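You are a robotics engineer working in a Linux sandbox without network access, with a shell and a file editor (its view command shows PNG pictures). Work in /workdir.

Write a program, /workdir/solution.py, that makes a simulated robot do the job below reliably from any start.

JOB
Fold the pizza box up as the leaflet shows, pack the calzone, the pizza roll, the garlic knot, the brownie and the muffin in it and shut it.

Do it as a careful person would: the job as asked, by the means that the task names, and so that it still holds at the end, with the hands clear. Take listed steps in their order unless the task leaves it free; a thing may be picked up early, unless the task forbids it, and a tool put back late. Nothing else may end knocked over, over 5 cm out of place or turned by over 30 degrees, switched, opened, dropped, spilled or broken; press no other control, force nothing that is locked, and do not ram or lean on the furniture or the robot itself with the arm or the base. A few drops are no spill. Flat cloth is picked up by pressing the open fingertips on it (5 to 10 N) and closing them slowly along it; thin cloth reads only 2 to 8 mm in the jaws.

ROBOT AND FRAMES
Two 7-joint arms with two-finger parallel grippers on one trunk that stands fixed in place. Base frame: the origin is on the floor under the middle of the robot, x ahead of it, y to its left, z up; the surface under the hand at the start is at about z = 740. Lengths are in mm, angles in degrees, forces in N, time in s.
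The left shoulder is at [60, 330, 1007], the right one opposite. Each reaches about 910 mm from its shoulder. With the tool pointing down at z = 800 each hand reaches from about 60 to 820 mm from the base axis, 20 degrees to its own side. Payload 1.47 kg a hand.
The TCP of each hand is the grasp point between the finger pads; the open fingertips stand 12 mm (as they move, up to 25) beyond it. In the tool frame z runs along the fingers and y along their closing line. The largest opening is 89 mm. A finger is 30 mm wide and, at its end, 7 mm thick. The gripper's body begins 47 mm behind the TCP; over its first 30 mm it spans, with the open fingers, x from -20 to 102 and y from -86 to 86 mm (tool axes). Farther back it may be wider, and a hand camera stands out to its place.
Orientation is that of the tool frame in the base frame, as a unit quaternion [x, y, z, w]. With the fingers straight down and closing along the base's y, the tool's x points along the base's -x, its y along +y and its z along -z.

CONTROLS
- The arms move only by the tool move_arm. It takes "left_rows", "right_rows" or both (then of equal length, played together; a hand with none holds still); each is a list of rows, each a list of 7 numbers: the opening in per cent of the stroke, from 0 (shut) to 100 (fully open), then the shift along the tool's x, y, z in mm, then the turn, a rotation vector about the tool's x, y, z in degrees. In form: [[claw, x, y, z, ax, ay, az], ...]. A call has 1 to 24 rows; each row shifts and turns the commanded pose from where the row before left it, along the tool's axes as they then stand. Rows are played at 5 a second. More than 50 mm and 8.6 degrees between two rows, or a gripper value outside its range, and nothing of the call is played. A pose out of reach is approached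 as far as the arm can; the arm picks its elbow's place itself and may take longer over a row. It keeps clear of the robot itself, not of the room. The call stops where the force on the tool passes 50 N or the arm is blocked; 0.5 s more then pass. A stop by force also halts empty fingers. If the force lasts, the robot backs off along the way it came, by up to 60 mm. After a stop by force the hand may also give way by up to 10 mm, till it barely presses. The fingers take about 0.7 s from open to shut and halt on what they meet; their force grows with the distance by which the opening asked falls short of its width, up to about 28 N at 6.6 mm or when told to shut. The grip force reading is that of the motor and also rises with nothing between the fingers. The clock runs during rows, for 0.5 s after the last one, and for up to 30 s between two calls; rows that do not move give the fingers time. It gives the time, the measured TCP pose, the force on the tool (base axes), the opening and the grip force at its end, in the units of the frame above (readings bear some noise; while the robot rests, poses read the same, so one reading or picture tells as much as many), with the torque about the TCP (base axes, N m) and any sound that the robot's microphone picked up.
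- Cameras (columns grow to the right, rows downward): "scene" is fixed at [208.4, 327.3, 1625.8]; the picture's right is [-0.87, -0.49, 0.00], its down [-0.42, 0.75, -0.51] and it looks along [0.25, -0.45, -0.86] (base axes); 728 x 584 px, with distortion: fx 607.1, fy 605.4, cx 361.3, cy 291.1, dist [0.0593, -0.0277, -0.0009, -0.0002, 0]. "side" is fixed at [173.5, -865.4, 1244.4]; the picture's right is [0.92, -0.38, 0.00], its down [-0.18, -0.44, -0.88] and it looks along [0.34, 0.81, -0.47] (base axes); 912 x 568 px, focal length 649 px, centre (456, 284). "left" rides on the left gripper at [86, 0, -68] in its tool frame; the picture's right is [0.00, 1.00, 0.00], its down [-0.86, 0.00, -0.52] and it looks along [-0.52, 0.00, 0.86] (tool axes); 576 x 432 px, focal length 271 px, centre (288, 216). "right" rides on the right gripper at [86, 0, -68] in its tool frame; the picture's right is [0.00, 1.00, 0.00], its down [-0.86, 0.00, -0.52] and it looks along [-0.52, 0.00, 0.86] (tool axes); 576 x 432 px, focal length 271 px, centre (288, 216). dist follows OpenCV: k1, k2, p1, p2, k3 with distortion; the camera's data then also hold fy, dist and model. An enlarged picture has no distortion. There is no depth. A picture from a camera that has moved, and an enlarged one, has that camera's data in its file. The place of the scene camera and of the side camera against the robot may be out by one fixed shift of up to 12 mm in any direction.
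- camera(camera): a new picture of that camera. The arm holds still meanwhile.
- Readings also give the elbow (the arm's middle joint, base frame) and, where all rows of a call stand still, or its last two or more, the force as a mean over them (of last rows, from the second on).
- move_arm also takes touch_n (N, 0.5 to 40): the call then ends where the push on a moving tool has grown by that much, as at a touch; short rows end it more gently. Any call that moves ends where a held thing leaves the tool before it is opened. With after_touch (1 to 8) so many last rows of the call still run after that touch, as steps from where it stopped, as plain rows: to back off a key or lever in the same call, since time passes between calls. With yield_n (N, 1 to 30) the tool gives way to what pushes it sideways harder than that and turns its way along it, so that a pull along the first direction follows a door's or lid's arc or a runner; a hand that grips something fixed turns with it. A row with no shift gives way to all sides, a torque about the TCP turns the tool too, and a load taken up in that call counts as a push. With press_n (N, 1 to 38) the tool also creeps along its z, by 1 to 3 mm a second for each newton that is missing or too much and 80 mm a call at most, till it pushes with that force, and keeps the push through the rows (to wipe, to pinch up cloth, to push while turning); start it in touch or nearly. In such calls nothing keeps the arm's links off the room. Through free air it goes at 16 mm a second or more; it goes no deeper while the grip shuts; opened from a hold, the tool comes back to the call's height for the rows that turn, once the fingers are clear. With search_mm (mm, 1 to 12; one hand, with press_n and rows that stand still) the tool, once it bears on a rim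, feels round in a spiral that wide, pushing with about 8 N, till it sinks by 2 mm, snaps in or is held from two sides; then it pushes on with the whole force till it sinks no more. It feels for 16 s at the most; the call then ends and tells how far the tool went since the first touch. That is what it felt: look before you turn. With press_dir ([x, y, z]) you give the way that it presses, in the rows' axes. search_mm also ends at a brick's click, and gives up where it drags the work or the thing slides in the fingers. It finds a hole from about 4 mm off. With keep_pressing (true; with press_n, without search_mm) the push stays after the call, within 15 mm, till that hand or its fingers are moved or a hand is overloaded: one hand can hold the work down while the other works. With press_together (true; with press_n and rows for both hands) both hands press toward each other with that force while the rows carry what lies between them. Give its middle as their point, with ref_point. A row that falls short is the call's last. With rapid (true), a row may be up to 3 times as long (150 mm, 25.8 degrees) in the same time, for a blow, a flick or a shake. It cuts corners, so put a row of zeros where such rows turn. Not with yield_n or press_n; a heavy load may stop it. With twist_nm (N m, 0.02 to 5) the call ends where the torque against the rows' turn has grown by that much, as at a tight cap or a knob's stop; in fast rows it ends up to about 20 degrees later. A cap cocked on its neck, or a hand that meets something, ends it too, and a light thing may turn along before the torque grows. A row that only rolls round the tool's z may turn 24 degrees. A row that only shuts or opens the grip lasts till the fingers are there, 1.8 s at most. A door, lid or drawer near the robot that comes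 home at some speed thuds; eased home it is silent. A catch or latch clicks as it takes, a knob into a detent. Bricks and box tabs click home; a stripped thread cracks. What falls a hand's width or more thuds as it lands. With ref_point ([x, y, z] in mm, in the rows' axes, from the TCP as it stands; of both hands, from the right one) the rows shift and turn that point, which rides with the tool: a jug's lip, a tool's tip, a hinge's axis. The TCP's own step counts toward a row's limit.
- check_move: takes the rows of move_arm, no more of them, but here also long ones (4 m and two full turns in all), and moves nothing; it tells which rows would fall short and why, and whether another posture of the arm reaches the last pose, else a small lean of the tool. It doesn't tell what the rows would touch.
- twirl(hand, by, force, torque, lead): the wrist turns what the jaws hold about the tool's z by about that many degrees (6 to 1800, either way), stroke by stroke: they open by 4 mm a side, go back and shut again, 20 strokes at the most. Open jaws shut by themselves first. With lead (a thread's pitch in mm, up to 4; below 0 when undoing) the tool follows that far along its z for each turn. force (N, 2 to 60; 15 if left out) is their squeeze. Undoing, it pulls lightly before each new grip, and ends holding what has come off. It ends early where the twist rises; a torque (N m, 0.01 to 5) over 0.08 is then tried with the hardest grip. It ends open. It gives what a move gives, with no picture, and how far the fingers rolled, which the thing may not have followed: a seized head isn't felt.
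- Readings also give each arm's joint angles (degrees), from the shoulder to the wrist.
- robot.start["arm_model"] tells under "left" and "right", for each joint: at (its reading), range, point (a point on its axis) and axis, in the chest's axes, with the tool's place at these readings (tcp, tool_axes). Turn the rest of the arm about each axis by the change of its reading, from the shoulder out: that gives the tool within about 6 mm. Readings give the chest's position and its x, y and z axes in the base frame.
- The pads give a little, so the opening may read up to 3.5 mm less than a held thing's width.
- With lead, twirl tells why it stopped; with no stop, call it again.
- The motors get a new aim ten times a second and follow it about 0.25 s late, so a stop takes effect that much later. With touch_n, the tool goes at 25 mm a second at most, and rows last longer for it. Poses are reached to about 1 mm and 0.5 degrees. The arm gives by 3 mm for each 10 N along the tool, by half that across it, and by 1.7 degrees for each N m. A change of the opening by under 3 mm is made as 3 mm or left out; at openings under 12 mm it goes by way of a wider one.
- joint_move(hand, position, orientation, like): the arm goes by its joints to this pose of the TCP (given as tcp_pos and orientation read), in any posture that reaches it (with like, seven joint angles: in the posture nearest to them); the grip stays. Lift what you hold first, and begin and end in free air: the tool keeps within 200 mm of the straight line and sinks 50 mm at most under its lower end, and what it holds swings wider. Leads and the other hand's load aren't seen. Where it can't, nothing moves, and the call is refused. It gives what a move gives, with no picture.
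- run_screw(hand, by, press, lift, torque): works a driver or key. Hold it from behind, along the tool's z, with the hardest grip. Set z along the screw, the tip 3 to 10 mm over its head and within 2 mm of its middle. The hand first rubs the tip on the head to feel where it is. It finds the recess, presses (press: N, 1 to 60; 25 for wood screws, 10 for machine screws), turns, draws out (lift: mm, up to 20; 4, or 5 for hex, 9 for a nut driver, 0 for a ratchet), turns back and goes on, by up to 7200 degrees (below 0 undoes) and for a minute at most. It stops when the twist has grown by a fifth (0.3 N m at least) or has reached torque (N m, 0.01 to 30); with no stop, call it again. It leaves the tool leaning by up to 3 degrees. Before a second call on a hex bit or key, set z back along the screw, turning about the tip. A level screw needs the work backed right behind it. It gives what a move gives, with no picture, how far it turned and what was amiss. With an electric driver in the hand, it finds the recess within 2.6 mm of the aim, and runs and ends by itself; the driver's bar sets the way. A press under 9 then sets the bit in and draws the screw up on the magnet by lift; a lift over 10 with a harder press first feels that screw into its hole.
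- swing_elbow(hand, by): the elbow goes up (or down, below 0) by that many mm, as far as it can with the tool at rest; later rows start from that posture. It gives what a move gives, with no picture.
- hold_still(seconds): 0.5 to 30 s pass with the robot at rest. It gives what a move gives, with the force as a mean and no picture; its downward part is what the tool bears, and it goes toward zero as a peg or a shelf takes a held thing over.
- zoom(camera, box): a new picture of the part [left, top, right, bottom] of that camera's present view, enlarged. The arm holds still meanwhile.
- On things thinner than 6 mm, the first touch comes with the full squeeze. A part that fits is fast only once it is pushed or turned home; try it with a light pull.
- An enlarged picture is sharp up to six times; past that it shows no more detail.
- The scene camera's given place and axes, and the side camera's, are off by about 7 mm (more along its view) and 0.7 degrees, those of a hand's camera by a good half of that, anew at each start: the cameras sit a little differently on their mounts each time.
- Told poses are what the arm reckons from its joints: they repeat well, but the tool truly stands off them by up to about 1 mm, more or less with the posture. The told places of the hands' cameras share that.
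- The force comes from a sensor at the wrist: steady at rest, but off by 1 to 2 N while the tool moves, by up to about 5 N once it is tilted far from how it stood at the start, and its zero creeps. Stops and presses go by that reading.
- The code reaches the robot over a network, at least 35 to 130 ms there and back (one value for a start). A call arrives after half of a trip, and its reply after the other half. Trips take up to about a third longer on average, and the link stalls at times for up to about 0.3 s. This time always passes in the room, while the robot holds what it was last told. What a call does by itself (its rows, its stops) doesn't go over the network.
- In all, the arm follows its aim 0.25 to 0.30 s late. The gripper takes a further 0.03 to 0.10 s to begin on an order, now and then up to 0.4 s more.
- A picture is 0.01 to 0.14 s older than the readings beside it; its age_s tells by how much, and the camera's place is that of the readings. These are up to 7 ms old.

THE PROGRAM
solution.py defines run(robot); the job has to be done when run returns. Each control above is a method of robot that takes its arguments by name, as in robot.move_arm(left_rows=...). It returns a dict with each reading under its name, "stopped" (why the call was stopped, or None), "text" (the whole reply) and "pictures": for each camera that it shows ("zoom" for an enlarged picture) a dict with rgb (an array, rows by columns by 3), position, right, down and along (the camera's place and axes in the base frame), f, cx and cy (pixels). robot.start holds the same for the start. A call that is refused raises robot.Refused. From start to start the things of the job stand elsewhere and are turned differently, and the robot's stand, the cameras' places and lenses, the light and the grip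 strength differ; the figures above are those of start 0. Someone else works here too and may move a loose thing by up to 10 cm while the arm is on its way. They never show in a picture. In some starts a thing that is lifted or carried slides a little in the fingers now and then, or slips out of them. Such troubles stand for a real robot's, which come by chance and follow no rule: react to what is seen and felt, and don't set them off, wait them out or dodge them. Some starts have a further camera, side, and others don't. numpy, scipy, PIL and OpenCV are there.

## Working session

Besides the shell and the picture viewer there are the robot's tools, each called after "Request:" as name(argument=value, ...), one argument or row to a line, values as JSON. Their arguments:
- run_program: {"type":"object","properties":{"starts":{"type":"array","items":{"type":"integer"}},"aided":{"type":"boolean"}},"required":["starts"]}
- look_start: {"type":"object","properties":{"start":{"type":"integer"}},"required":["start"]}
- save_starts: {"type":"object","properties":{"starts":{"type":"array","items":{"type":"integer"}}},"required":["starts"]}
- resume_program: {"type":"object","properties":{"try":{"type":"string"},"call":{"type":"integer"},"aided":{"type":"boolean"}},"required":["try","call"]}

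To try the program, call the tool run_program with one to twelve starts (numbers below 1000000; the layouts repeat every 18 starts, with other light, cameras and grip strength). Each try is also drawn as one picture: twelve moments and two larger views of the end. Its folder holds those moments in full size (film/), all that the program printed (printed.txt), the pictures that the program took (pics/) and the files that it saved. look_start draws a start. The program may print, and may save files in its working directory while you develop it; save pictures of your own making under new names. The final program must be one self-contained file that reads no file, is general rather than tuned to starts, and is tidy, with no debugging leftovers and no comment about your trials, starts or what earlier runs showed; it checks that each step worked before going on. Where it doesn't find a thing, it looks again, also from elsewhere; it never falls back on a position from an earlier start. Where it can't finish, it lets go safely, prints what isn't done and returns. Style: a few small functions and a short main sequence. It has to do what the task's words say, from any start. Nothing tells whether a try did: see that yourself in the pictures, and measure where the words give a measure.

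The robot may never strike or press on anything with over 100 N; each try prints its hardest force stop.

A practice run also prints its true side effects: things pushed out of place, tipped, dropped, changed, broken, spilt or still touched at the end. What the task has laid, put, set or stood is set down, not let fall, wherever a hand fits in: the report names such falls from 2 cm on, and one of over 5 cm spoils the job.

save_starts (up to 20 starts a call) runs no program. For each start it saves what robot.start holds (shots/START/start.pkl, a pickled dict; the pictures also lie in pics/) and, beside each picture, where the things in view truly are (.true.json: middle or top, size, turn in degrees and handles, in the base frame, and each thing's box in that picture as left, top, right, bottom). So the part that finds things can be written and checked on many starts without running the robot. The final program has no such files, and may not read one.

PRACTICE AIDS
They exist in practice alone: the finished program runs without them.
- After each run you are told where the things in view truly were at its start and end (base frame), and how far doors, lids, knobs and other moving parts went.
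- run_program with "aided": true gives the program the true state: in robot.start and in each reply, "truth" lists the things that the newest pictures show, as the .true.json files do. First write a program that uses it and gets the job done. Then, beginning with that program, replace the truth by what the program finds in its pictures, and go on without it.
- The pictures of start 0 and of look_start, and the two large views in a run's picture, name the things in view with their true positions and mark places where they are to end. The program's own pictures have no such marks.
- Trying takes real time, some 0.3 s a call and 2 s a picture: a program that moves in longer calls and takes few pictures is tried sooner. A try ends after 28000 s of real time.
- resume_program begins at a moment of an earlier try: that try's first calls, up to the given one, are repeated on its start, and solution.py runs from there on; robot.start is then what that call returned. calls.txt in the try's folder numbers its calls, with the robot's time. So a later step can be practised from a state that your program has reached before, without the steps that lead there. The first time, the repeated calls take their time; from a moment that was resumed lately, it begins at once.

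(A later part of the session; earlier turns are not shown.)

```bash
cd /workdir; cat src/d_lid.py src/e_food.py src/f_shut.py src/z_dev.py
```

```text
# ---------------------------------------------------------------- the lid

SPOT, SPOT_YAW = np.array([425.0, -110.0]), 12
SHUT, SHUT_YAW = np.array([440.0, -75.0]), -3
REST = 38


class Lid:
    """The lid's frame for given angles of the back wall and of the lid: u, along the lid, into its inner face."""

    def __init__(self, box, back, lid=0):
        cos, sin = cos_sin(back)
        self.hinge = box.at(0, -94 - 43 * cos, 1.5 + 43 * sin)
        self.axes = box.axes @ rot(X, -back - lid) @ np.diag([1, -1, 1])

    def at(self, u, along, inward):
        return self.hinge + self.axes @ [u, along, inward]

    def pose(self, point, approach, closing, claw):
        """A pose from vectors in the lid's frame; the fingers point along approach, tool y along closing."""
        z, y = self.axes @ approach, self.axes @ closing
        return tip_pose(self.at(*point), np.column_stack([np.cross(y, z), y, z]), claw)

    def on_wing(self, side, angle, claw=0, back=0):
        """The grip on the front end of a wing folded by that angle, or that much short of it."""
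        cos, sin = cos_sin(angle)
        out, normal = np.array([side * cos, 0, sin]), np.array([-side * sin, 0, cos])
        approach = -0.94 * Y - 0.342 * out
        return self.pose(side * 84.5 * X + 142 * Y + 21 * out - back * approach, approach, -normal, claw)

    def on_flap(self, angle, claw=0, back=0):
        cos, sin = cos_sin(angle)
        out = np.array([0, cos, sin])
        return self.pose(178 * Y + (15 + back) * out, -out, np.array([0, sin, -cos]), claw)

    def astride(self, outer, inner):
        """The pose over the lid's front end with the ends of the two pads at these (along, inward) points."""
        span = np.r_[0, np.subtract(inner, outer)]
        opening = np.linalg.norm(span)
        return self.pose(np.r_[0, outer] + span / 2, np.cross(X, span) / opening, -span / opening, opening / MM_PER_CLAW)


def on_front(box, claw=0, z=9):
    return Edge(box, "left", Y, 180).pose(90.5, z, claw, finger=0)


def raise_back_wall(arms, box):
    VIEW[0] = 'right'  # DEV
    step_aside(arms, box, "right")
    hover(arms, "left", on_front(box, 30), 80)
    arms.work("left", on_front(box))
    box = Box(SPOT, SPOT_YAW, 25)
    lid = Lid(box, -2.2, -1.4)
    hover(arms, "right", lid.on_wing(1, 0, 50, 90), 260)
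    arms.work("left", on_front(Box(SPOT, SPOT_YAW)), on_front(box), step=15)
    log(arms, 'tilted', hand='left', box=Box(SPOT, SPOT_YAW), pic=True)  # DEV
    arms.work("right", lid.on_wing(1, 0, 50), step=20)
    arms.work("right", lid.on_wing(1, 0))
    log(arms, 'grip', hand='right', box=Box(SPOT, SPOT_YAW), pic=True)  # DEV
    boxes = [Box(SPOT, SPOT_YAW, tilt) for tilt in (17, 8, 0)]
    arms.move({"left": [on_front(b) for b in boxes], "right": [Lid(b, a).on_wing(1, 0) for b, a in zip(boxes, (8, 20, 32))]}, 15)
    box = boxes[-1]
    log(arms, 'flat', hand='right', box=box, pic=True)  # DEV
    arms.work("right", *[Lid(box, a).on_wing(1, 0) for a in (42, 52, 61, 70, 79, 88)], step=20)
    log(arms, 'up', hand='right', box=box, pic=True)  # DEV


def fold_wing(arms, box, side, back):
    lid = Lid(box, back)
    arms.work("right", *[lid.on_wing(side, a) for a in range(15, 106, 15)])
    log(arms, 'rolled', hand='right', box=box, pic=True)  # DEV
    arms.call("hold_still", seconds=6)
    arms.work("right", *[Lid(box, b).on_wing(side, a) for a, b in np.linspace((105, back), (60, REST), 5)[1:]], step=20)
    log(arms, 'back', hand='right', box=box, pic=True)  # DEV
    lid = Lid(box, REST)
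    arms.work("right", lid.on_wing(side, 60, 25))
    arms.work("right", lid.on_wing(side, 60, 25, 80), step=25)
    log(arms, 'free', hand='right', box=box, pic=True)  # DEV


def fold_far_wing(arms, box):
    fold_wing(arms, Box(SPOT, SPOT_YAW), 1, 88)


def fold_near_wing(arms, box):
    VIEW[0] = 'right'  # DEV
    box = Box(SPOT, SPOT_YAW)
    lid = Lid(box, REST)
    arms.travel("right", lid.on_wing(-1, 0, 80, 90))
    log(arms, 'before', hand='right', box=box, pic=True)  # DEV
    arms.work("right", lid.on_wing(-1, 0, 80), step=25)
    arms.work("right", lid.on_wing(-1, 0))
    log(arms, 'grip', hand='right', box=box, pic=True)  # DEV
    arms.work("right", *[Lid(box, a).on_wing(-1, 0) for a in (48, 58, 68)], step=20)
    fold_wing(arms, box, -1, 68)


def fold_flap(arms, box):
    VIEW[0] = 'right'  # DEV
    box = Box(SPOT, SPOT_YAW)
    lid = Lid(box, REST)
    arms.travel("right", lid.on_flap(0, 80, 70))
    log(arms, 'before', hand='right', box=box, pic=True)  # DEV
    arms.work("right", lid.on_flap(0, 80), step=25)
    arms.work("right", lid.on_flap(0))
    log(arms, 'grip', hand='right', box=box, pic=True)  # DEV
    arms.work("right", *[Lid(box, b).on_flap(a) for a, b in np.linspace((0, REST), (120, 15), 9)[1:]])
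    log(arms, 'bent', hand='right', box=box, pic=True)  # DEV
    arms.call("hold_still", seconds=4)
    arms.work("right", *[Lid(box, b).on_flap(a) for a, b in np.linspace((120, 15), (68, REST), 4)[1:]], step=20)
    arms.work("right", lid.on_flap(68, 30))
    arms.work("right", lid.on_flap(68, 30, 50), step=25)
    log(arms, 'free', hand='right', box=box, pic=True)  # DEV


def tuck_flap(arms, box):
    """Backs the lid with one finger while the other folds the flap right over, and starts the lid's hinge."""
    VIEW[0] = 'side'; VIEW[1] = (0, -100, 100); VIEW[2] = 500  # DEV
    box = Box(SPOT, SPOT_YAW)
    hover(arms, "left", on_front(box, 30), 80)
    arms.work("left", on_front(box))
    box = Box(SHUT, SHUT_YAW)
    arms.work("left", on_front(box))
    lid = Lid(box, 27)
    arms.jump("right", *lid.astride((250, -25), (250, 55))[:2])
    arms.travel("right", lid.astride((235, -25), (235, 55)))
    arms.work("right", lid.astride((160, -25), (160, 55)), step=20)
    log(arms, 'astride', hand='right', box=box, pic=False)  # DEV
    arms.work("right", *[Lid(box, back).astride((160, -1.5), (160, 68)) for back in range(30, 81, 10)], step=20)
    log(arms, 'lifted', hand='right', box=box, pic=False)  # DEV
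    lid = Lid(box, 80)
    way = [(166, (205, 55)), (168, (199, 25)), (166, (180, 27)), (160, (164, 22)), (150, (150, 14)), (143, (143, 10.5))]
    arms.work("right", *[lid.astride((along, -1.5), inner) for along, inner in way[:2]], step=10)
    log(arms, 'poised', hand='right', box=box, pic=False)  # DEV
    arms.work("right", *[lid.astride((along, -1.5), inner) for along, inner in way[2:]], step=6)
    log(arms, 'pinched', hand='right', box=box, pic=False)  # DEV
    arms.work("right", Lid(box, 88).astride((143, -1.5), (143, 10.5)))
    arms.work("left", on_front(box, 30))
    hover(arms, "left", (box.at(-140, 250, 150), *arms.aim["left"][1:]))
    arms.work("right", *[Lid(box, 88, a).astride((143, -1.5), (143, 10.5)) for a in range(10, 41, 10)], step=15)
    log(arms, 'hinge', hand='right', box=box, pic=True)  # DEV
    arms.call("hold_still", seconds=6)


# ---------------------------------------------------------------- packing

FOODS = {"calzone": (28, (0, 0)), "pizza roll": (44, (-42, -42)), "garlic knot": (42, (42, -42)), "brownie": (40, (-42, 42)), "muffin": (45, (42, 42))}


def grip_gently(arms, width):
    """Shuts the left hand a little further each time until it feels the food."""
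    for gap in np.arange(width - 1, width - 14, -1.5):
        arms.work("left", *[arms.shifted("left", claw=mm / MM_PER_CLAW) for mm in (gap + 4, gap + 4)])
        arms.work("left", arms.shifted("left", claw=gap / MM_PER_CLAW))
        print('   gap', gap, arms.width("left"), arms.now["left_gripper_force"])  # DEV
        if arms.now["left_gripper_force"] > 2.2:
            return True
    return False


def pack(arms, box):
    box = Box(SPOT, SPOT_YAW)
    arms.work("left", on_front(box, 30))
    rise(arms, "left", 120)
    arms.travel("left", ([400, 150, 950], join([0, 0, 180]), 70))
    r = arms.robot.camera(camera='left')
    for name, (width, spot) in FOODS.items():
        t = truth(r, name) or truth(arms.robot.camera(camera='scene'), name)
        axes = join([0, 0, t['yaw'] + 270])
        hover(arms, "left", tip_pose([*t['centre'][:2], 756], axes, (width + 14) / MM_PER_CLAW), 85)
        grip_gently(arms, width)
        claw, axes = arms.aim["left"][2], join([0, 0, box.yaw + 180])
        way = [arms.shifted("left", 36 * Z), tip_pose(box.at(spot[0] / 2, 115, 56), axes, claw), tip_pose(box.at(*spot, 56), axes, claw), tip_pose(box.at(*spot, 7.3), axes, claw)]
        print(name, arms.move({"left": way}, 15, carrying=True), arms.width("left"), arms.now["left_gripper_force"], arms.force("left"))
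        arms.work("left", arms.shifted("left", claw=(width + 6) / MM_PER_CLAW))
        rise(arms, "left", 85)
    snap(arms, 'left', None)


# ---------------------------------------------------------------- shutting

def at_wing(box, hand, lid, out, lift=0):
    """The pose with a fingertip's corner that far out beside the hand's wing; the other left finger lies on the lid."""
    side, lid = SIDE[hand], Lid(box, 88, lid)
    axes = box.axes @ rot(X, 22 * side) @ rot(Y, 22 * side) @ join([0, 0, 50 if hand == "left" else -180])
    claw = (22.5 + lift) / (axes[:, 1] @ lid.axes[:, 2]) / MM_PER_CLAW if hand == "left" else 0
    return tip_pose(lid.at(side * out, 120, 21) + 15 * axes[:, 0], axes, claw, 1)


def guide_wings(arms, box):
    """Pushes both wings in and leads the lid down by them until they are inside the side walls."""
    VIEW[0] = 'side'; VIEW[1] = (0, -50, 80); VIEW[2] = 450  # DEV
    box = Box(SHUT, SHUT_YAW)
    def both(*way, step):
        return arms.move({h: [at_wing(box, h, *place) for place in way] for h in HANDS}, step)
    arms.travel("left", at_wing(box, "left", 40, 180, 10))
    arms.work("left", at_wing(box, "left", 40, 104, 10), at_wing(box, "left", 40, 104))
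    log(arms, 'holds', hand='left', box=box, pic=True)  # DEV
    lid = Lid(box, 88, 40)
    arms.work("right", lid.astride((143, -12), (143, 50)), lid.astride((185, -20), (205, 45)), step=20)
    log(arms, 'free', hand='left', box=box, pic=True)  # DEV
    hover(arms, "right", at_wing(box, "right", 40, 122), 260)
    log(arms, 'beside', hand='right', box=box, pic=True)  # DEV
    both((40, 102), (40, 78), step=6)
    log(arms, 'in', hand='right', box=box, pic=True)  # DEV
    for way in ([(50, 78), (60, 78)], [(68, 78), (75, 78)]):
        both(*way, step=8)
        log(arms, 'arc', hand='right', box=box, pic=True)  # DEV
    both((75, 95), step=8)
    log(arms, 'out', hand='right', box=box, pic=True)  # DEV
    arms.work("right", at_wing(box, "right", 75, 125))
    arms.travel("right", arms.shifted("right", box.axes @ [0, -100, 100]))
    rise(arms, "left", 130)
    log(arms, 'free', hand='left', box=box, pic=True)  # DEV


def press_lid(arms, box):
    VIEW[0] = 'side'; VIEW[1] = (0, -50, 80); VIEW[2] = 450  # DEV
    axes = box.axes @ join([0, 0, 0])
    hover(arms, "left", tip_pose(box.at(0, 50, 110), axes, 0), 130)
    for z in (60, 44):
        arms.work("left", tip_pose(box.at(0, 50, z), axes, 0), step=4)
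        log(arms, 'press', hand='left', box=box, pic=True)  # DEV
    arms.call("hold_still", seconds=6)
    rise(arms, "left", 150)
    log(arms, 'free', hand='left', box=box, pic=True)  # DEV
    arms.call("hold_still", seconds=10)
    log(arms, 'free', hand='left', box=box, pic=True)  # DEV


# DEV harness
import json
np.set_printoptions(precision=1, suppress=True, linewidth=200)
CAMS = {}
import builtins
def print(*a):
    with open('log.txt', 'a') as f: builtins.print(*a, file=f)
    if str(a[0]).startswith(('FAILED', 'Not done', 'Done')) or str(a[1:2]) == "('end',)": builtins.print(*a)
def truth(r, name):
    for t in r.get('truth', []):
        if t['name'] == name: return t
def snap(arms, cam, P, mm=300, tag=''):
    if cam in HANDS: r = arms.robot.zoom(camera=cam, box=[0, 0, 576, 432]); return tell(r, tag)
    if cam not in CAMS: CAMS[cam] = arms.robot.start['pictures'].get(cam) or arms.robot.camera(camera=cam)['pictures'][cam]
    p = CAMS[cam]; H, W = p['rgb'].shape[:2]; d = np.asarray(P, float) - p['position']; z = d @ np.array(p['along'])
    c = np.array([p['cx'] + p['f'] * (d @ np.array(p['right'])) / z, p['cy'] + p['f'] * (d @ np.array(p['down'])) / z])
    w = min(mm * p['f'] / np.linalg.norm(d) / 2, W / 2); h = w * H / W
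    c = np.clip(c, [w, h], [W - w, H - h])
    r = arms.robot.zoom(camera=cam, box=[int(c[0] - w), int(c[1] - h), int(c[0] + w), int(c[1] + h)])
    return tell(r, tag)
def tell(r, tag):
    b = truth(r, 'pizza box')
    sh = lambda n: ''.join(x[0] for x in n[10:].split()) if ' ' in n[10:] else n[10:]
    print('   ', tag, b and (b['centre'], b['yaw'], b['tilt']), ' '.join('%s=%.0f' % (sh(t['name']), t['now']) for t in r.get('truth', []) if 'now' in t and abs(t['now']) > 1.5))
    B = Box(b['centre'], b['yaw'] % 360 - 180) if b else Box(SPOT, SPOT_YAW)
    print('       ', ' '.join('%s%s' % (sh(t['name']), np.round(B.local(t['centre'])).astype(int)) for t in r.get('truth', []) if t['name'][10:] in ('lid', 'lid flap', 'back wall', 'left lid wing', 'right lid wing'))) if LIDLOG else 0
    return r
LIDLOG = True
VIEW = ['side', (0, 0, 20), 400]
def log(arms, tag, edge=None, pic=False, hand=None, box=None):
    h = hand or edge.hand; box = box or edge.box; o = OTHER[h]
    print(tag, 'p', box.local(arms.pose(h)[0]), 'e', box.axes.T @ (arms.pose(h)[0] - arms.aim[h][0]), 'F', box.axes.T @ arms.force(h), 'w', arms.width(h), 'O', box.axes.T @ arms.force(o), 'Rel', np.round(arms.now['right_elbow']))
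    if pic and PICS: snap(arms, VIEW[0], box.at(*VIEW[1]), VIEW[2])
def true_box(arms):
    for cam in ('scene', 'left', 'right'):
        b = truth(arms.robot.camera(camera=cam), 'pizza box')
        if b: return Box(b['centre'], b['yaw'] % 360 - 180)
class Count:
    def __init__(s, robot, n): s.r = robot; s.n = n; s.start = robot.start; s.Refused = robot.Refused
    def __getattr__(s, k):
        f = getattr(s.r, k)
        def g(**kw):
            s.n += 1; r = f(**kw)
            if r.get('stopped') and 'touch_n' not in kw: print('STOPPED', r['stopped'])
            t = r.get('text', '')
            for w in ('click', 'thud', 'crack', 'tear'):
                if w in t: print('SOUND', [l for l in t.split('\n') if w in l]); break
            return r
        return g
def mark(arms, name):
    st = {'n': arms.robot.n, 'aim': {h: [np.round(a[0], 3).tolist(), np.round(a[1], 6).tolist(), a[2]] for h, a in arms.aim.items()}}
    open('state_%s.json' % name, 'w').write(json.dumps(st))
    print('==', name, 'call', arms.robot.n, 't', arms.now['clock'])
def ready(arms, box):
    arms.jump("left", [330, 100, 950], join([0, 0, 90])); arms.jump("right", [480, -220, 900], join([0, 0, -90]))
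def run(robot):
    arms = Arms(Count(robot, STATE['n'] if STATE else 0))
    if STATE: arms.aim = {h: (np.array(a[0]), Rotation.from_matrix(a[1]).as_matrix(), a[2]) for h, a in STATE['aim'].items()}
    for name in STEPS:
        mark(arms, name)
        try: globals()[name](arms, true_box(arms)); tell(arms.robot.camera(camera='side'), 'after')
        except Failed as e: print('FAILED', e); return
    mark(arms, 'end')
```

```bash
cd /workdir; ls runs | tail -8; ls runs/047*; for d in runs/047*; do echo "#### $d"; cat $d/log.txt 2>/dev/null || find $d -name log.txt | xargs cat; done | cut -c1-260 | head -200
```

```text
045_start16
046_start13
046_start4
046_start8
046_start9
047_start13
047_start4
047_start8
runs/047_start13:
calls.txt
film
film.png
log.txt
pics
printed.txt
solution.py
state_fold_back_ears.json
state_fold_front_ears.json
state_raise_far_wall.json
state_raise_front_wall.json
state_raise_near_wall.json
state_ready.json
state_roll_front_wall.json

runs/047_start4:
calls.txt
film
film.png
log.txt
pics
printed.txt
solution.py
state_raise_far_wall.json
state_raise_near_wall.json
state_ready.json

runs/047_start8:
calls.txt
film
film.png
log.txt
pics
printed.txt
solution.py
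state_raise_far_wall.json
state_raise_near_wall.json
state_ready.json
#### runs/047_start13
== ready call 0 t 0.0
    after ([430.0, -129.0, 741.0], -161.0, 0) 
        bw[  -1 -116    1] lid[  -2 -226    1] llw[ 100 -230    1] rlw[-103 -228    1]
== raise_far_wall call 4 t 7.2
arc0 r32.2 p [101.1  -1.4  25.8] e [ 4.5 -1.4  1.2] F [10.2  0.4 -0.4] w 55.6 O [-6.3 -0.3  8.7] Rel [ 310. -420. 1141.]
arc8 r29.3 p [98.7 -2.  30.3] e [ 5.3 -2.   0.6] F [11.5  0.9 -1.4] w 55.6 O [-8.2 -0.1  9.3] Rel [ 308. -421. 1144.]
arc16 r26.9 p [96.7 -2.1 35.1] e [ 6.4 -2.1  1.1] F [13.   0.1 -1.5] w 56.0 O [-9.8  0.4  9.8] Rel [ 305. -423. 1148.]
arc24 r24.8 p [94.3 -2.  38.6] e [ 7.2 -2.   1.4] F [15.1  0.2 -1.3] w 56.4 O [-11.4   0.7  10.2] Rel [ 303. -424. 1151.]
arc32 r23.2 p [91.6 -2.5 41.4] e [ 7.5 -2.5  2. ] F [14.5 -0.  -0.3] w 56.4 O [-12.1  -0.2   9.6] Rel [ 301. -426. 1154.]
arc p [88.4 -2.3 45.3] e [ 8.6 -2.3  4.3] F [16.  -0.6  2.9] w 56.8 O [-12.3  -0.3   9.2] Rel [ 298. -428. 1157.]
pried p [112.5  -0.   42.5] e [-0.2 -0.  -0.3] F [-0.1  0.3  0.2] w 53.6 O [-2.4 -0.5  8.4] Rel [ 317. -407. 1137.]
over p [51.1  0.3 49. ] e [3.1 0.3 2.3] F [6.5 0.9 2.6] w 32.1 O [-8.4 -0.1  8.9] Rel [ 292. -437. 1160.]
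grip p [88.9  0.8 32. ] e [-0.1  0.8 -0.4] F [-0.6  0.7  0.3] w 3.2 O [-2.7 -0.7  8. ] Rel [ 297. -433. 1155.]
    after ([429.0, -158.0, 742.0], 175.0, 0) ls=90
        bw[   0 -116    1]
== raise_near_wall call 27 t 46.2
arc0 r32.2 p [-106.5   -1.5   24.5] e [-9.9 -1.5  0.4] F [-14.5   3.    5.2] w 53.6 O [ 7.7 -1.1  8.1] Rel [ 260. -467. 1180.]
arc8 r31.9 p [-105.3   -0.4   25.5] e [-9.3 -0.4 -4. ] F [-10.9   0.4  -2.5] w 52.8 O [ 8.4 -0.4  8.3] Rel [ 260. -466. 1181.]
arc16 r29.0 p [-102.9   -0.5   28.4] e [-10.6  -0.5  -5.7] F [-13.1   0.6  -3.9] w 52.4 O [10.5 -0.9  9.3] Rel [ 260. -466. 1180.]
arc24 r26.6 p [-100.9   -0.4   31.3] e [-12.3  -0.4  -6.1] F [-14.9   0.9  -4.4] w 52.4 O [13.5 -0.4  8.8] Rel [ 261. -466. 1179.]
arc32 r24.1 p [-99.3  -0.9  31.8] e [-14.5  -0.9  -7.6] F [-18.8   0.8  -4.5] w 52.8 O [16.7 -0.3  8.4] Rel [ 261. -466. 1178.]
arc p [-94.5  -1.6  37.6] e [-13.4  -1.6  -4. ] F [-16.8   0.9  -0.6] w 55.6 O [16.3 -0.6  5.7] Rel [ 260. -466. 1180.]
pried p [-113.2   -0.3   42.9] e [-0.5 -0.3  0.6] F [ 0.2 -0.3 -0.1] w 52.8 O [ 3.8 -1.   9.9] Rel [ 259. -466. 1182.]
grip p [88.8  0.4 31.8] e [-0.2  0.4  0.4] F [-0.2 -0.2  0.5] w 2.8 O [-0.1 -0.4 -0.1] Rel [ 266. -461. 1177.]
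over p [-51.   -0.9  50.6] e [-3.1 -0.9  4.4] F [-6.7  3.2  8.7] w 32.8 O [ 3.9 -1.   0.2] Rel [ 266. -462. 1177.]
    after ([428.0, -158.0, 741.0], 175.0, 0) ls=90 rs=82
        bw[   0 -115    1]
== fold_back_ears call 49 t 82.2
hold p [-0.2 58.  18. ] e [ 1.1 -1.1  3.4] F [ 0.  -0.4  4.5] w 88.8 O [-0.   0.2  0.5] Rel [  52. -558. 1198.]
ear p [ 83.8 -71.   35.3] e [ 0.   0.  -0.7] F [ 0.6 -1.   0.3] w 19.6 O [-0.2 -0.5  4.8] Rel [ 227. -503. 1182.]
eared p [  85.1 -116.8   89.8] e [ 0.7  0.2 -0.2] F [ 0.  -0.1  0.3] w 48.9 O [ 0.1 -0.6  4.7] Rel [ 178. -518. 1205.]
ear p [-84.  -71.8  35.6] e [-0.2 -0.8 -0.4] F [-0.7 -0.9  0.4] w 19.6 O [-0.5 -0.   6.2] Rel [  84. -356. 1303.]
eared p [ -84.3 -117.9   90.2] e [ 0.  -0.9  0.2] F [-0.1 -0.1  0.2] w 48.4 O [-0.3  0.1  6.5] Rel [  11. -427. 1284.]
    after ([428.0, -157.0, 741.0], 175.0, 0) rbe=81 rs=81 ls=78
        bw[   0 -116    1]
== fold_front_ears call 65 t 108.4
hold p [ -0.6 -48.7  18.2] e [2.5 1.1 5.9] F [-0.8  0.1 14.7] w 89.2 O [ 0.1 -1.1 -0.1] Rel [ 146. -276. 1287.]
ear p [84.4 71.6 36.1] e [0.6 0.6 0.1] F [ 1.   0.5 -1. ] w 19.6 O [-1.1  0.  14.8] Rel [ 146. -276. 1287.]
eared p [ 84.4 117.3  90.5] e [0.  0.3 0.5] F [ 0.1 -0.5 -0.3] w 49.1 O [-1.2 -0.  15. ] Rel [ 146. -276. 1287.]
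ear p [-83.9  71.2  36.4] e [-0.2  0.2  0.4] F [-0.2  0.5 -0.2] w 20.0 O [-1.   0.1 14.6] Rel [ 146. -276. 1287.]
eared p [-84.1 117.   90.5] e [0.3 0.  0.5] F [ 0.1 -0.5 -0.6] w 48.9 O [-1.   0.  14.6] Rel [ 146. -276. 1287.]
    after ([429.0, -157.0, 741.0], 175.0, 0) rfe=81 rbe=81 lbe=81 rs=81 ls=78
        bw[   0 -115    1]
== raise_front_wall call 81 t 138.3
arc0 r80.8 p [  0.7 158.6  23.9] e [ 0.7  8.4 -0.5] F [-1.3 11.   3.5] w 54.0 O [-2.4 -0.9 21.1] Rel [ 146. -275. 1287.]
arc8 r79.0 p [  1.3 156.   33.4] e [ 1.3  8.4 -3. ] F [ 0.2 10.2  0.4] w 54.0 O [-2.2 -3.5 21.8] Rel [ 146. -275. 1287.]
arc16 r76.5 p [  1.5 151.8  46.2] e [ 1.5  8.8 -1.3] F [-0.6 10.9  1.5] w 54.0 O [-2.1 -4.3 21.9] Rel [ 146. -275. 1287.]
arc24 r74.3 p [  1.6 145.7  56.4] e [ 1.6  8.4 -0.7] F [-0.4 11.1  3.7] w 54.5 O [-1.9 -4.9 21.9] Rel [ 146. -275. 1287.]
arc32 r72.3 p [  1.5 135.3  65.4] e [1.5 4.6 0.2] F [0.8 5.6 2.7] w 53.2 O [-2.2 -4.9 22. ] Rel [ 146. -275. 1287.]
arc p [  0.1 121.3  72.4] e [ 0.1  1.  -0.3] F [ 0.3 -0.7 -0.7] w 51.9 O [-2.  -4.8 21.9] Rel [ 146. -275. 1287.]
pried p [  0.5 167.8  60.5] e [ 0.5  2.1 -1.3] F [ 0.6 -0.6 -0.4] w 51.9 O [-2.2 -4.8 22.1] Rel [ 146. -275. 1287.]
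under p [  0.5 135.8  17.9] e [ 0.5  0.6 -0.6] F [ 0.4 -0.6 -0.3] w 88.8 O [-2.1 -4.1 21.8] Rel [ 146. -275. 1287.]
up p [ 0.1 85.  92.5] e [0.1 1.8 0.1] F [-1.   1.9  1.1] w 44.8 O [-2.  -4.1 21.6] Rel [ 146. -275. 1287.]
grip p [  0.1 111.6  90.2] e [0.1 2.6 0.1] F [-1.   3.6  2.3] w 4.8 O [-1.9 -4.1 21.4] Rel [ 146. -275. 1287.]
bent p [  0.5 129.9  64.6] e [ 0.5 -2.4  4.6] F [-2.2 -1.2  7.1] w 3.2 O [-1.5 -3.9 21.2] Rel [ 146. -275. 1287.]
    after ([430.0, -160.0, 741.0], 175.0, 0) iw=2 wt=49 fw=11 rbe=81 lbe=81 rfe=81 lfe=81 rs=81
        bw[  -1 -116    1]
== roll_front_wall call 100 t 178.2
pinch p [ 2.3 66.2 63.8] e [  2.3 -23.8  25.7] F [ -0.7 -23.2  28.7] w 0.4 O [ 0.4  3.2 17.7] Rel [ 146. -274. 1286.]
STOPPED stopped in row 3 (left hand): the arm was blocked; the commanded pose is now the measured one
FAILED the left hand was stopped: stopped in row 3 (left hand): the arm was blocked; the commanded pose is now the measured one
#### runs/047_start4
== ready call 0 t 0.0
    after ([351.0, -175.0, 741.0], -179.0, 0) 
        bw[   1 -115    1] llw[ 102 -228    1]
== raise_far_wall call 4 t 5.7
arc0 r32.2 p [101.7  -1.3  25.3] e [ 5.1 -1.3  0.8] F [ 9.8 -1.6  0.7] w 54.8 O [-6.1  1.   9. ] Rel [ 245. -482. 1185.]
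arc8 r29.2 p [98.7 -1.7 29.8] e [ 5.4 -1.7  0.2] F [11.5 -1.6 -1.6] w 55.2 O [-8.7  1.3  9.4] Rel [ 241. -483. 1188.]
arc16 r26.7 p [96.7 -2.3 34.8] e [ 6.6 -2.3  0.9] F [13.6 -1.5 -2. ] w 55.2 O [-10.5   1.2   9.9] Rel [ 237. -484. 1191.]
arc24 r24.8 p [94.2 -2.2 37.7] e [ 7.1 -2.2  0.6] F [15.1 -1.5 -1.4] w 55.5 O [-11.4   1.5  10.3] Rel [ 234. -484. 1193.]
arc32 r23.2 p [92.1 -1.8 41.1] e [ 8.  -1.8  1.8] F [15.6 -1.3  0.4] w 56.0 O [-12.1   1.2  10.1] Rel [ 231. -485. 1195.]
arc p [89.7 -1.9 45.1] e [ 9.3 -1.9  3.7] F [16.3 -2.2  2.6] w 56.5 O [-12.1   1.3  10.1] Rel [ 228. -485. 1198.]
pried p [113.1   0.3  42.9] e [0.4 0.3 0.2] F [0.2 0.1 0. ] w 53.2 O [-2.3  0.   8.1] Rel [ 251. -479. 1180.]
over p [51.3  0.6 48.9] e [3.4 0.6 2.3] F [5.8 0.5 2.7] w 32.0 O [-9.9  0.6  9. ] Rel [ 222. -493. 1197.]
grip p [88.5  0.6 32.6] e [-0.5  0.6  0.3] F [-1.1  0.7  0.3] w 3.2 O [-1.5 -1.7  6.4] Rel [ 228. -483. 1199.]
    after ([430.0, -158.0, 741.0], 175.0, 0) ls=90
        bw[   0 -115    1]
== raise_near_wall call 27 t 43.5
arc0 r32.2 p [-105.4   -0.6   25. ] e [-8.9 -0.6  0.7] F [-14.2   2.5   5.7] w 54.5 O [ 7.8 -0.   7.6] Rel [ 260. -462. 1183.]
arc8 r31.7 p [-104.6    0.1   25.5] e [-8.8  0.1 -4.2] F [-11.5  -0.4  -2.2] w 53.5 O [8.7 0.2 7.6] Rel [ 260. -462. 1183.]
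arc16 r29.2 p [-102.6    0.7   28.6] e [-10.2   0.7  -5.7] F [-13.7  -0.2  -3.2] w 53.2 O [11.  -0.   8.5] Rel [ 261. -462. 1183.]
arc24 r27.2 p [-101.1    0.6   31.7] e [-11.9   0.6  -6.2] F [-15.3   0.4  -3.8] w 52.8 O [12.3 -0.6  9.3] Rel [ 261. -462. 1182.]
arc32 r25.1 p [-99.    0.8  33.1] e [-13.4   0.8  -7. ] F [-17.7   0.5  -4. ] w 52.8 O [15.8 -0.   8.8] Rel [ 262. -462. 1181.]
arc p [-94.8  -0.8  36.8] e [-13.3  -0.8  -5.4] F [-17.8   1.1  -1. ] w 55.5 O [15.7 -0.2  6.2] Rel [ 260. -462. 1183.]
pried p [-112.7   -0.3   43.2] e [-0.  -0.3  0.7] F [-0.6 -0.2  0.3] w 53.5 O [ 4.3 -1.5 10. ] Rel [ 259. -461. 1186.]
grip p [88.7 -1.2 30.9] e [-0.3 -1.2 -0.5] F [ 0.2 -0.2 -0.1] w 2.8 O [-0.2 -0.3  0.3] Rel [ 266. -458. 1180.]
over p [-48.5  -0.   47.2] e [-0.5 -0.   0.8] F [-0.7 -0.3  0.2] w 31.2 O [ 0.1  0.1 -0.3] Rel [ 266. -458. 1180.]
FAILED the near wall did not come up
#### runs/047_start8
== ready call 0 t 0.0
    after ([516.0, -141.0, 741.0], 166.0, 0) 
        bw[   0 -115    1] lid[   1 -227    1] rlw[-100 -230    1] llw[ 102 -229    1]
== raise_far_wall call 4 t 6.3
arc0 r32.2 p [102.5  -1.9  25.5] e [ 5.9 -1.9  1.2] F [10.5  0.  -0.4] w 54.8 O [-5.8  0.8 10.7] Rel [ 314. -427. 1127.]
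arc8 r29.5 p [100.5  -3.   29.8] e [ 6.9 -3.   0.4] F [12.3  0.4 -1.4] w 55.2 O [-8.2  1.4 11.6] Rel [ 312. -429. 1130.]
arc16 r27.5 p [98.5 -3.3 34.7] e [ 7.6 -3.3  0.8] F [14.8 -0.4 -1.6] w 55.6 O [-9.9  1.8 12.5] Rel [ 310. -429. 1134.]
arc24 r26.5 p [96.9 -3.4 39.1] e [ 8.3 -3.4  1.5] F [15.5 -0.6 -1.1] w 56.0 O [-11.2   1.8  12.7] Rel [ 308. -430. 1137.]
arc32 r25.1 p [94.1 -3.  42.8] e [ 8.4 -3.   2.7] F [14.7 -1.3  0.9] w 56.0 O [-10.7   1.8  12.6] Rel [ 306. -431. 1141.]
arc p [91.4 -3.  46.7] e [ 9.9 -3.   4.4] F [15.7 -0.5  3.4] w 56.0 O [-10.5   1.7  12.6] Rel [ 304. -432. 1144.]
pried p [112.9   0.3  42.6] e [0.2 0.3 0.1] F [-0.   0.1  0.2] w 52.8 O [-4.6 -0.4  9.8] Rel [ 321. -416. 1122.]
over p [52.4 -0.2 49.3] e [ 4.5 -0.2  2.9] F [7.1 0.1 2.3] w 32.4 O [-7.3  0.2 10.6] Rel [ 300. -436. 1147.]
grip p [89.   0.2 32.1] e [-0.   0.2  0. ] F [-0.8  0.5  0.1] w 2.8 O [-2.  -1.   8.9] Rel [ 303. -431. 1145.]
    after ([435.0, -161.0, 741.0], 174.0, 0) ls=86
        bw[  -1 -116    1]
== raise_near_wall call 27 t 47.0
arc0 r32.2 p [-103.6   -2.3   27.8] e [-7.  -2.3  2.2] F [-12.7   3.4   9. ] w 53.6 O [6.8 0.4 9.3] Rel [ 261. -469. 1177.]
arc8 r30.8 p [-101.9   -1.9   28.6] e [-6.9 -1.9 -2.3] F [-11.    0.4   0.9] w 52.0 O [8.5 1.1 8.8] Rel [ 262. -469. 1176.]
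arc16 r28.3 p [-100.4   -0.9   30.1] e [-8.8 -0.9 -5.3] F [-11.4  -0.6  -3.4] w 51.6 O [10.4  1.9  7.9] Rel [ 262. -468. 1176.]
arc24 r25.0 p [-97.5  -1.1  31.6] e [-10.3  -1.1  -6.7] F [-14.4  -0.4  -4.8] w 50.8 O [13.7  1.5  7.4] Rel [ 263. -469. 1174.]
arc32 r22.2 p [-96.   -1.4  32.3] e [-12.8  -1.4  -7.5] F [-17.1  -0.8  -5.2] w 50.4 O [16.3  1.   7.6] Rel [ 264. -469. 1174.]
arc p [-93.9  -1.7  32.5] e [-15.1  -1.7  -8.6] F [-19.7  -0.5  -5.4] w 50.0 O [18.7  0.9  7.4] Rel [ 264. -469. 1173.]
pried p [-112.7    0.3   44.5] e [0.  0.3 0.7] F [-0.1  0.1  0.1] w 53.6 O [ 1.4 -2.4 11.1] Rel [ 259. -468. 1180.]
grip p [88.2  0.3 31.1] e [-0.8  0.3 -0.3] F [-0.1  0.1  0.3] w 2.8 O [-0.3 -0.   0.1] Rel [ 267. -461. 1176.]
over p [-48.   -0.3  47.2] e [-0.1 -0.3 -0.5] F [-0.2  0.2  0.3] w 31.2 O [-0.   0.2  0.1] Rel [ 267. -461. 1176.]
FAILED the near wall did not come up
```

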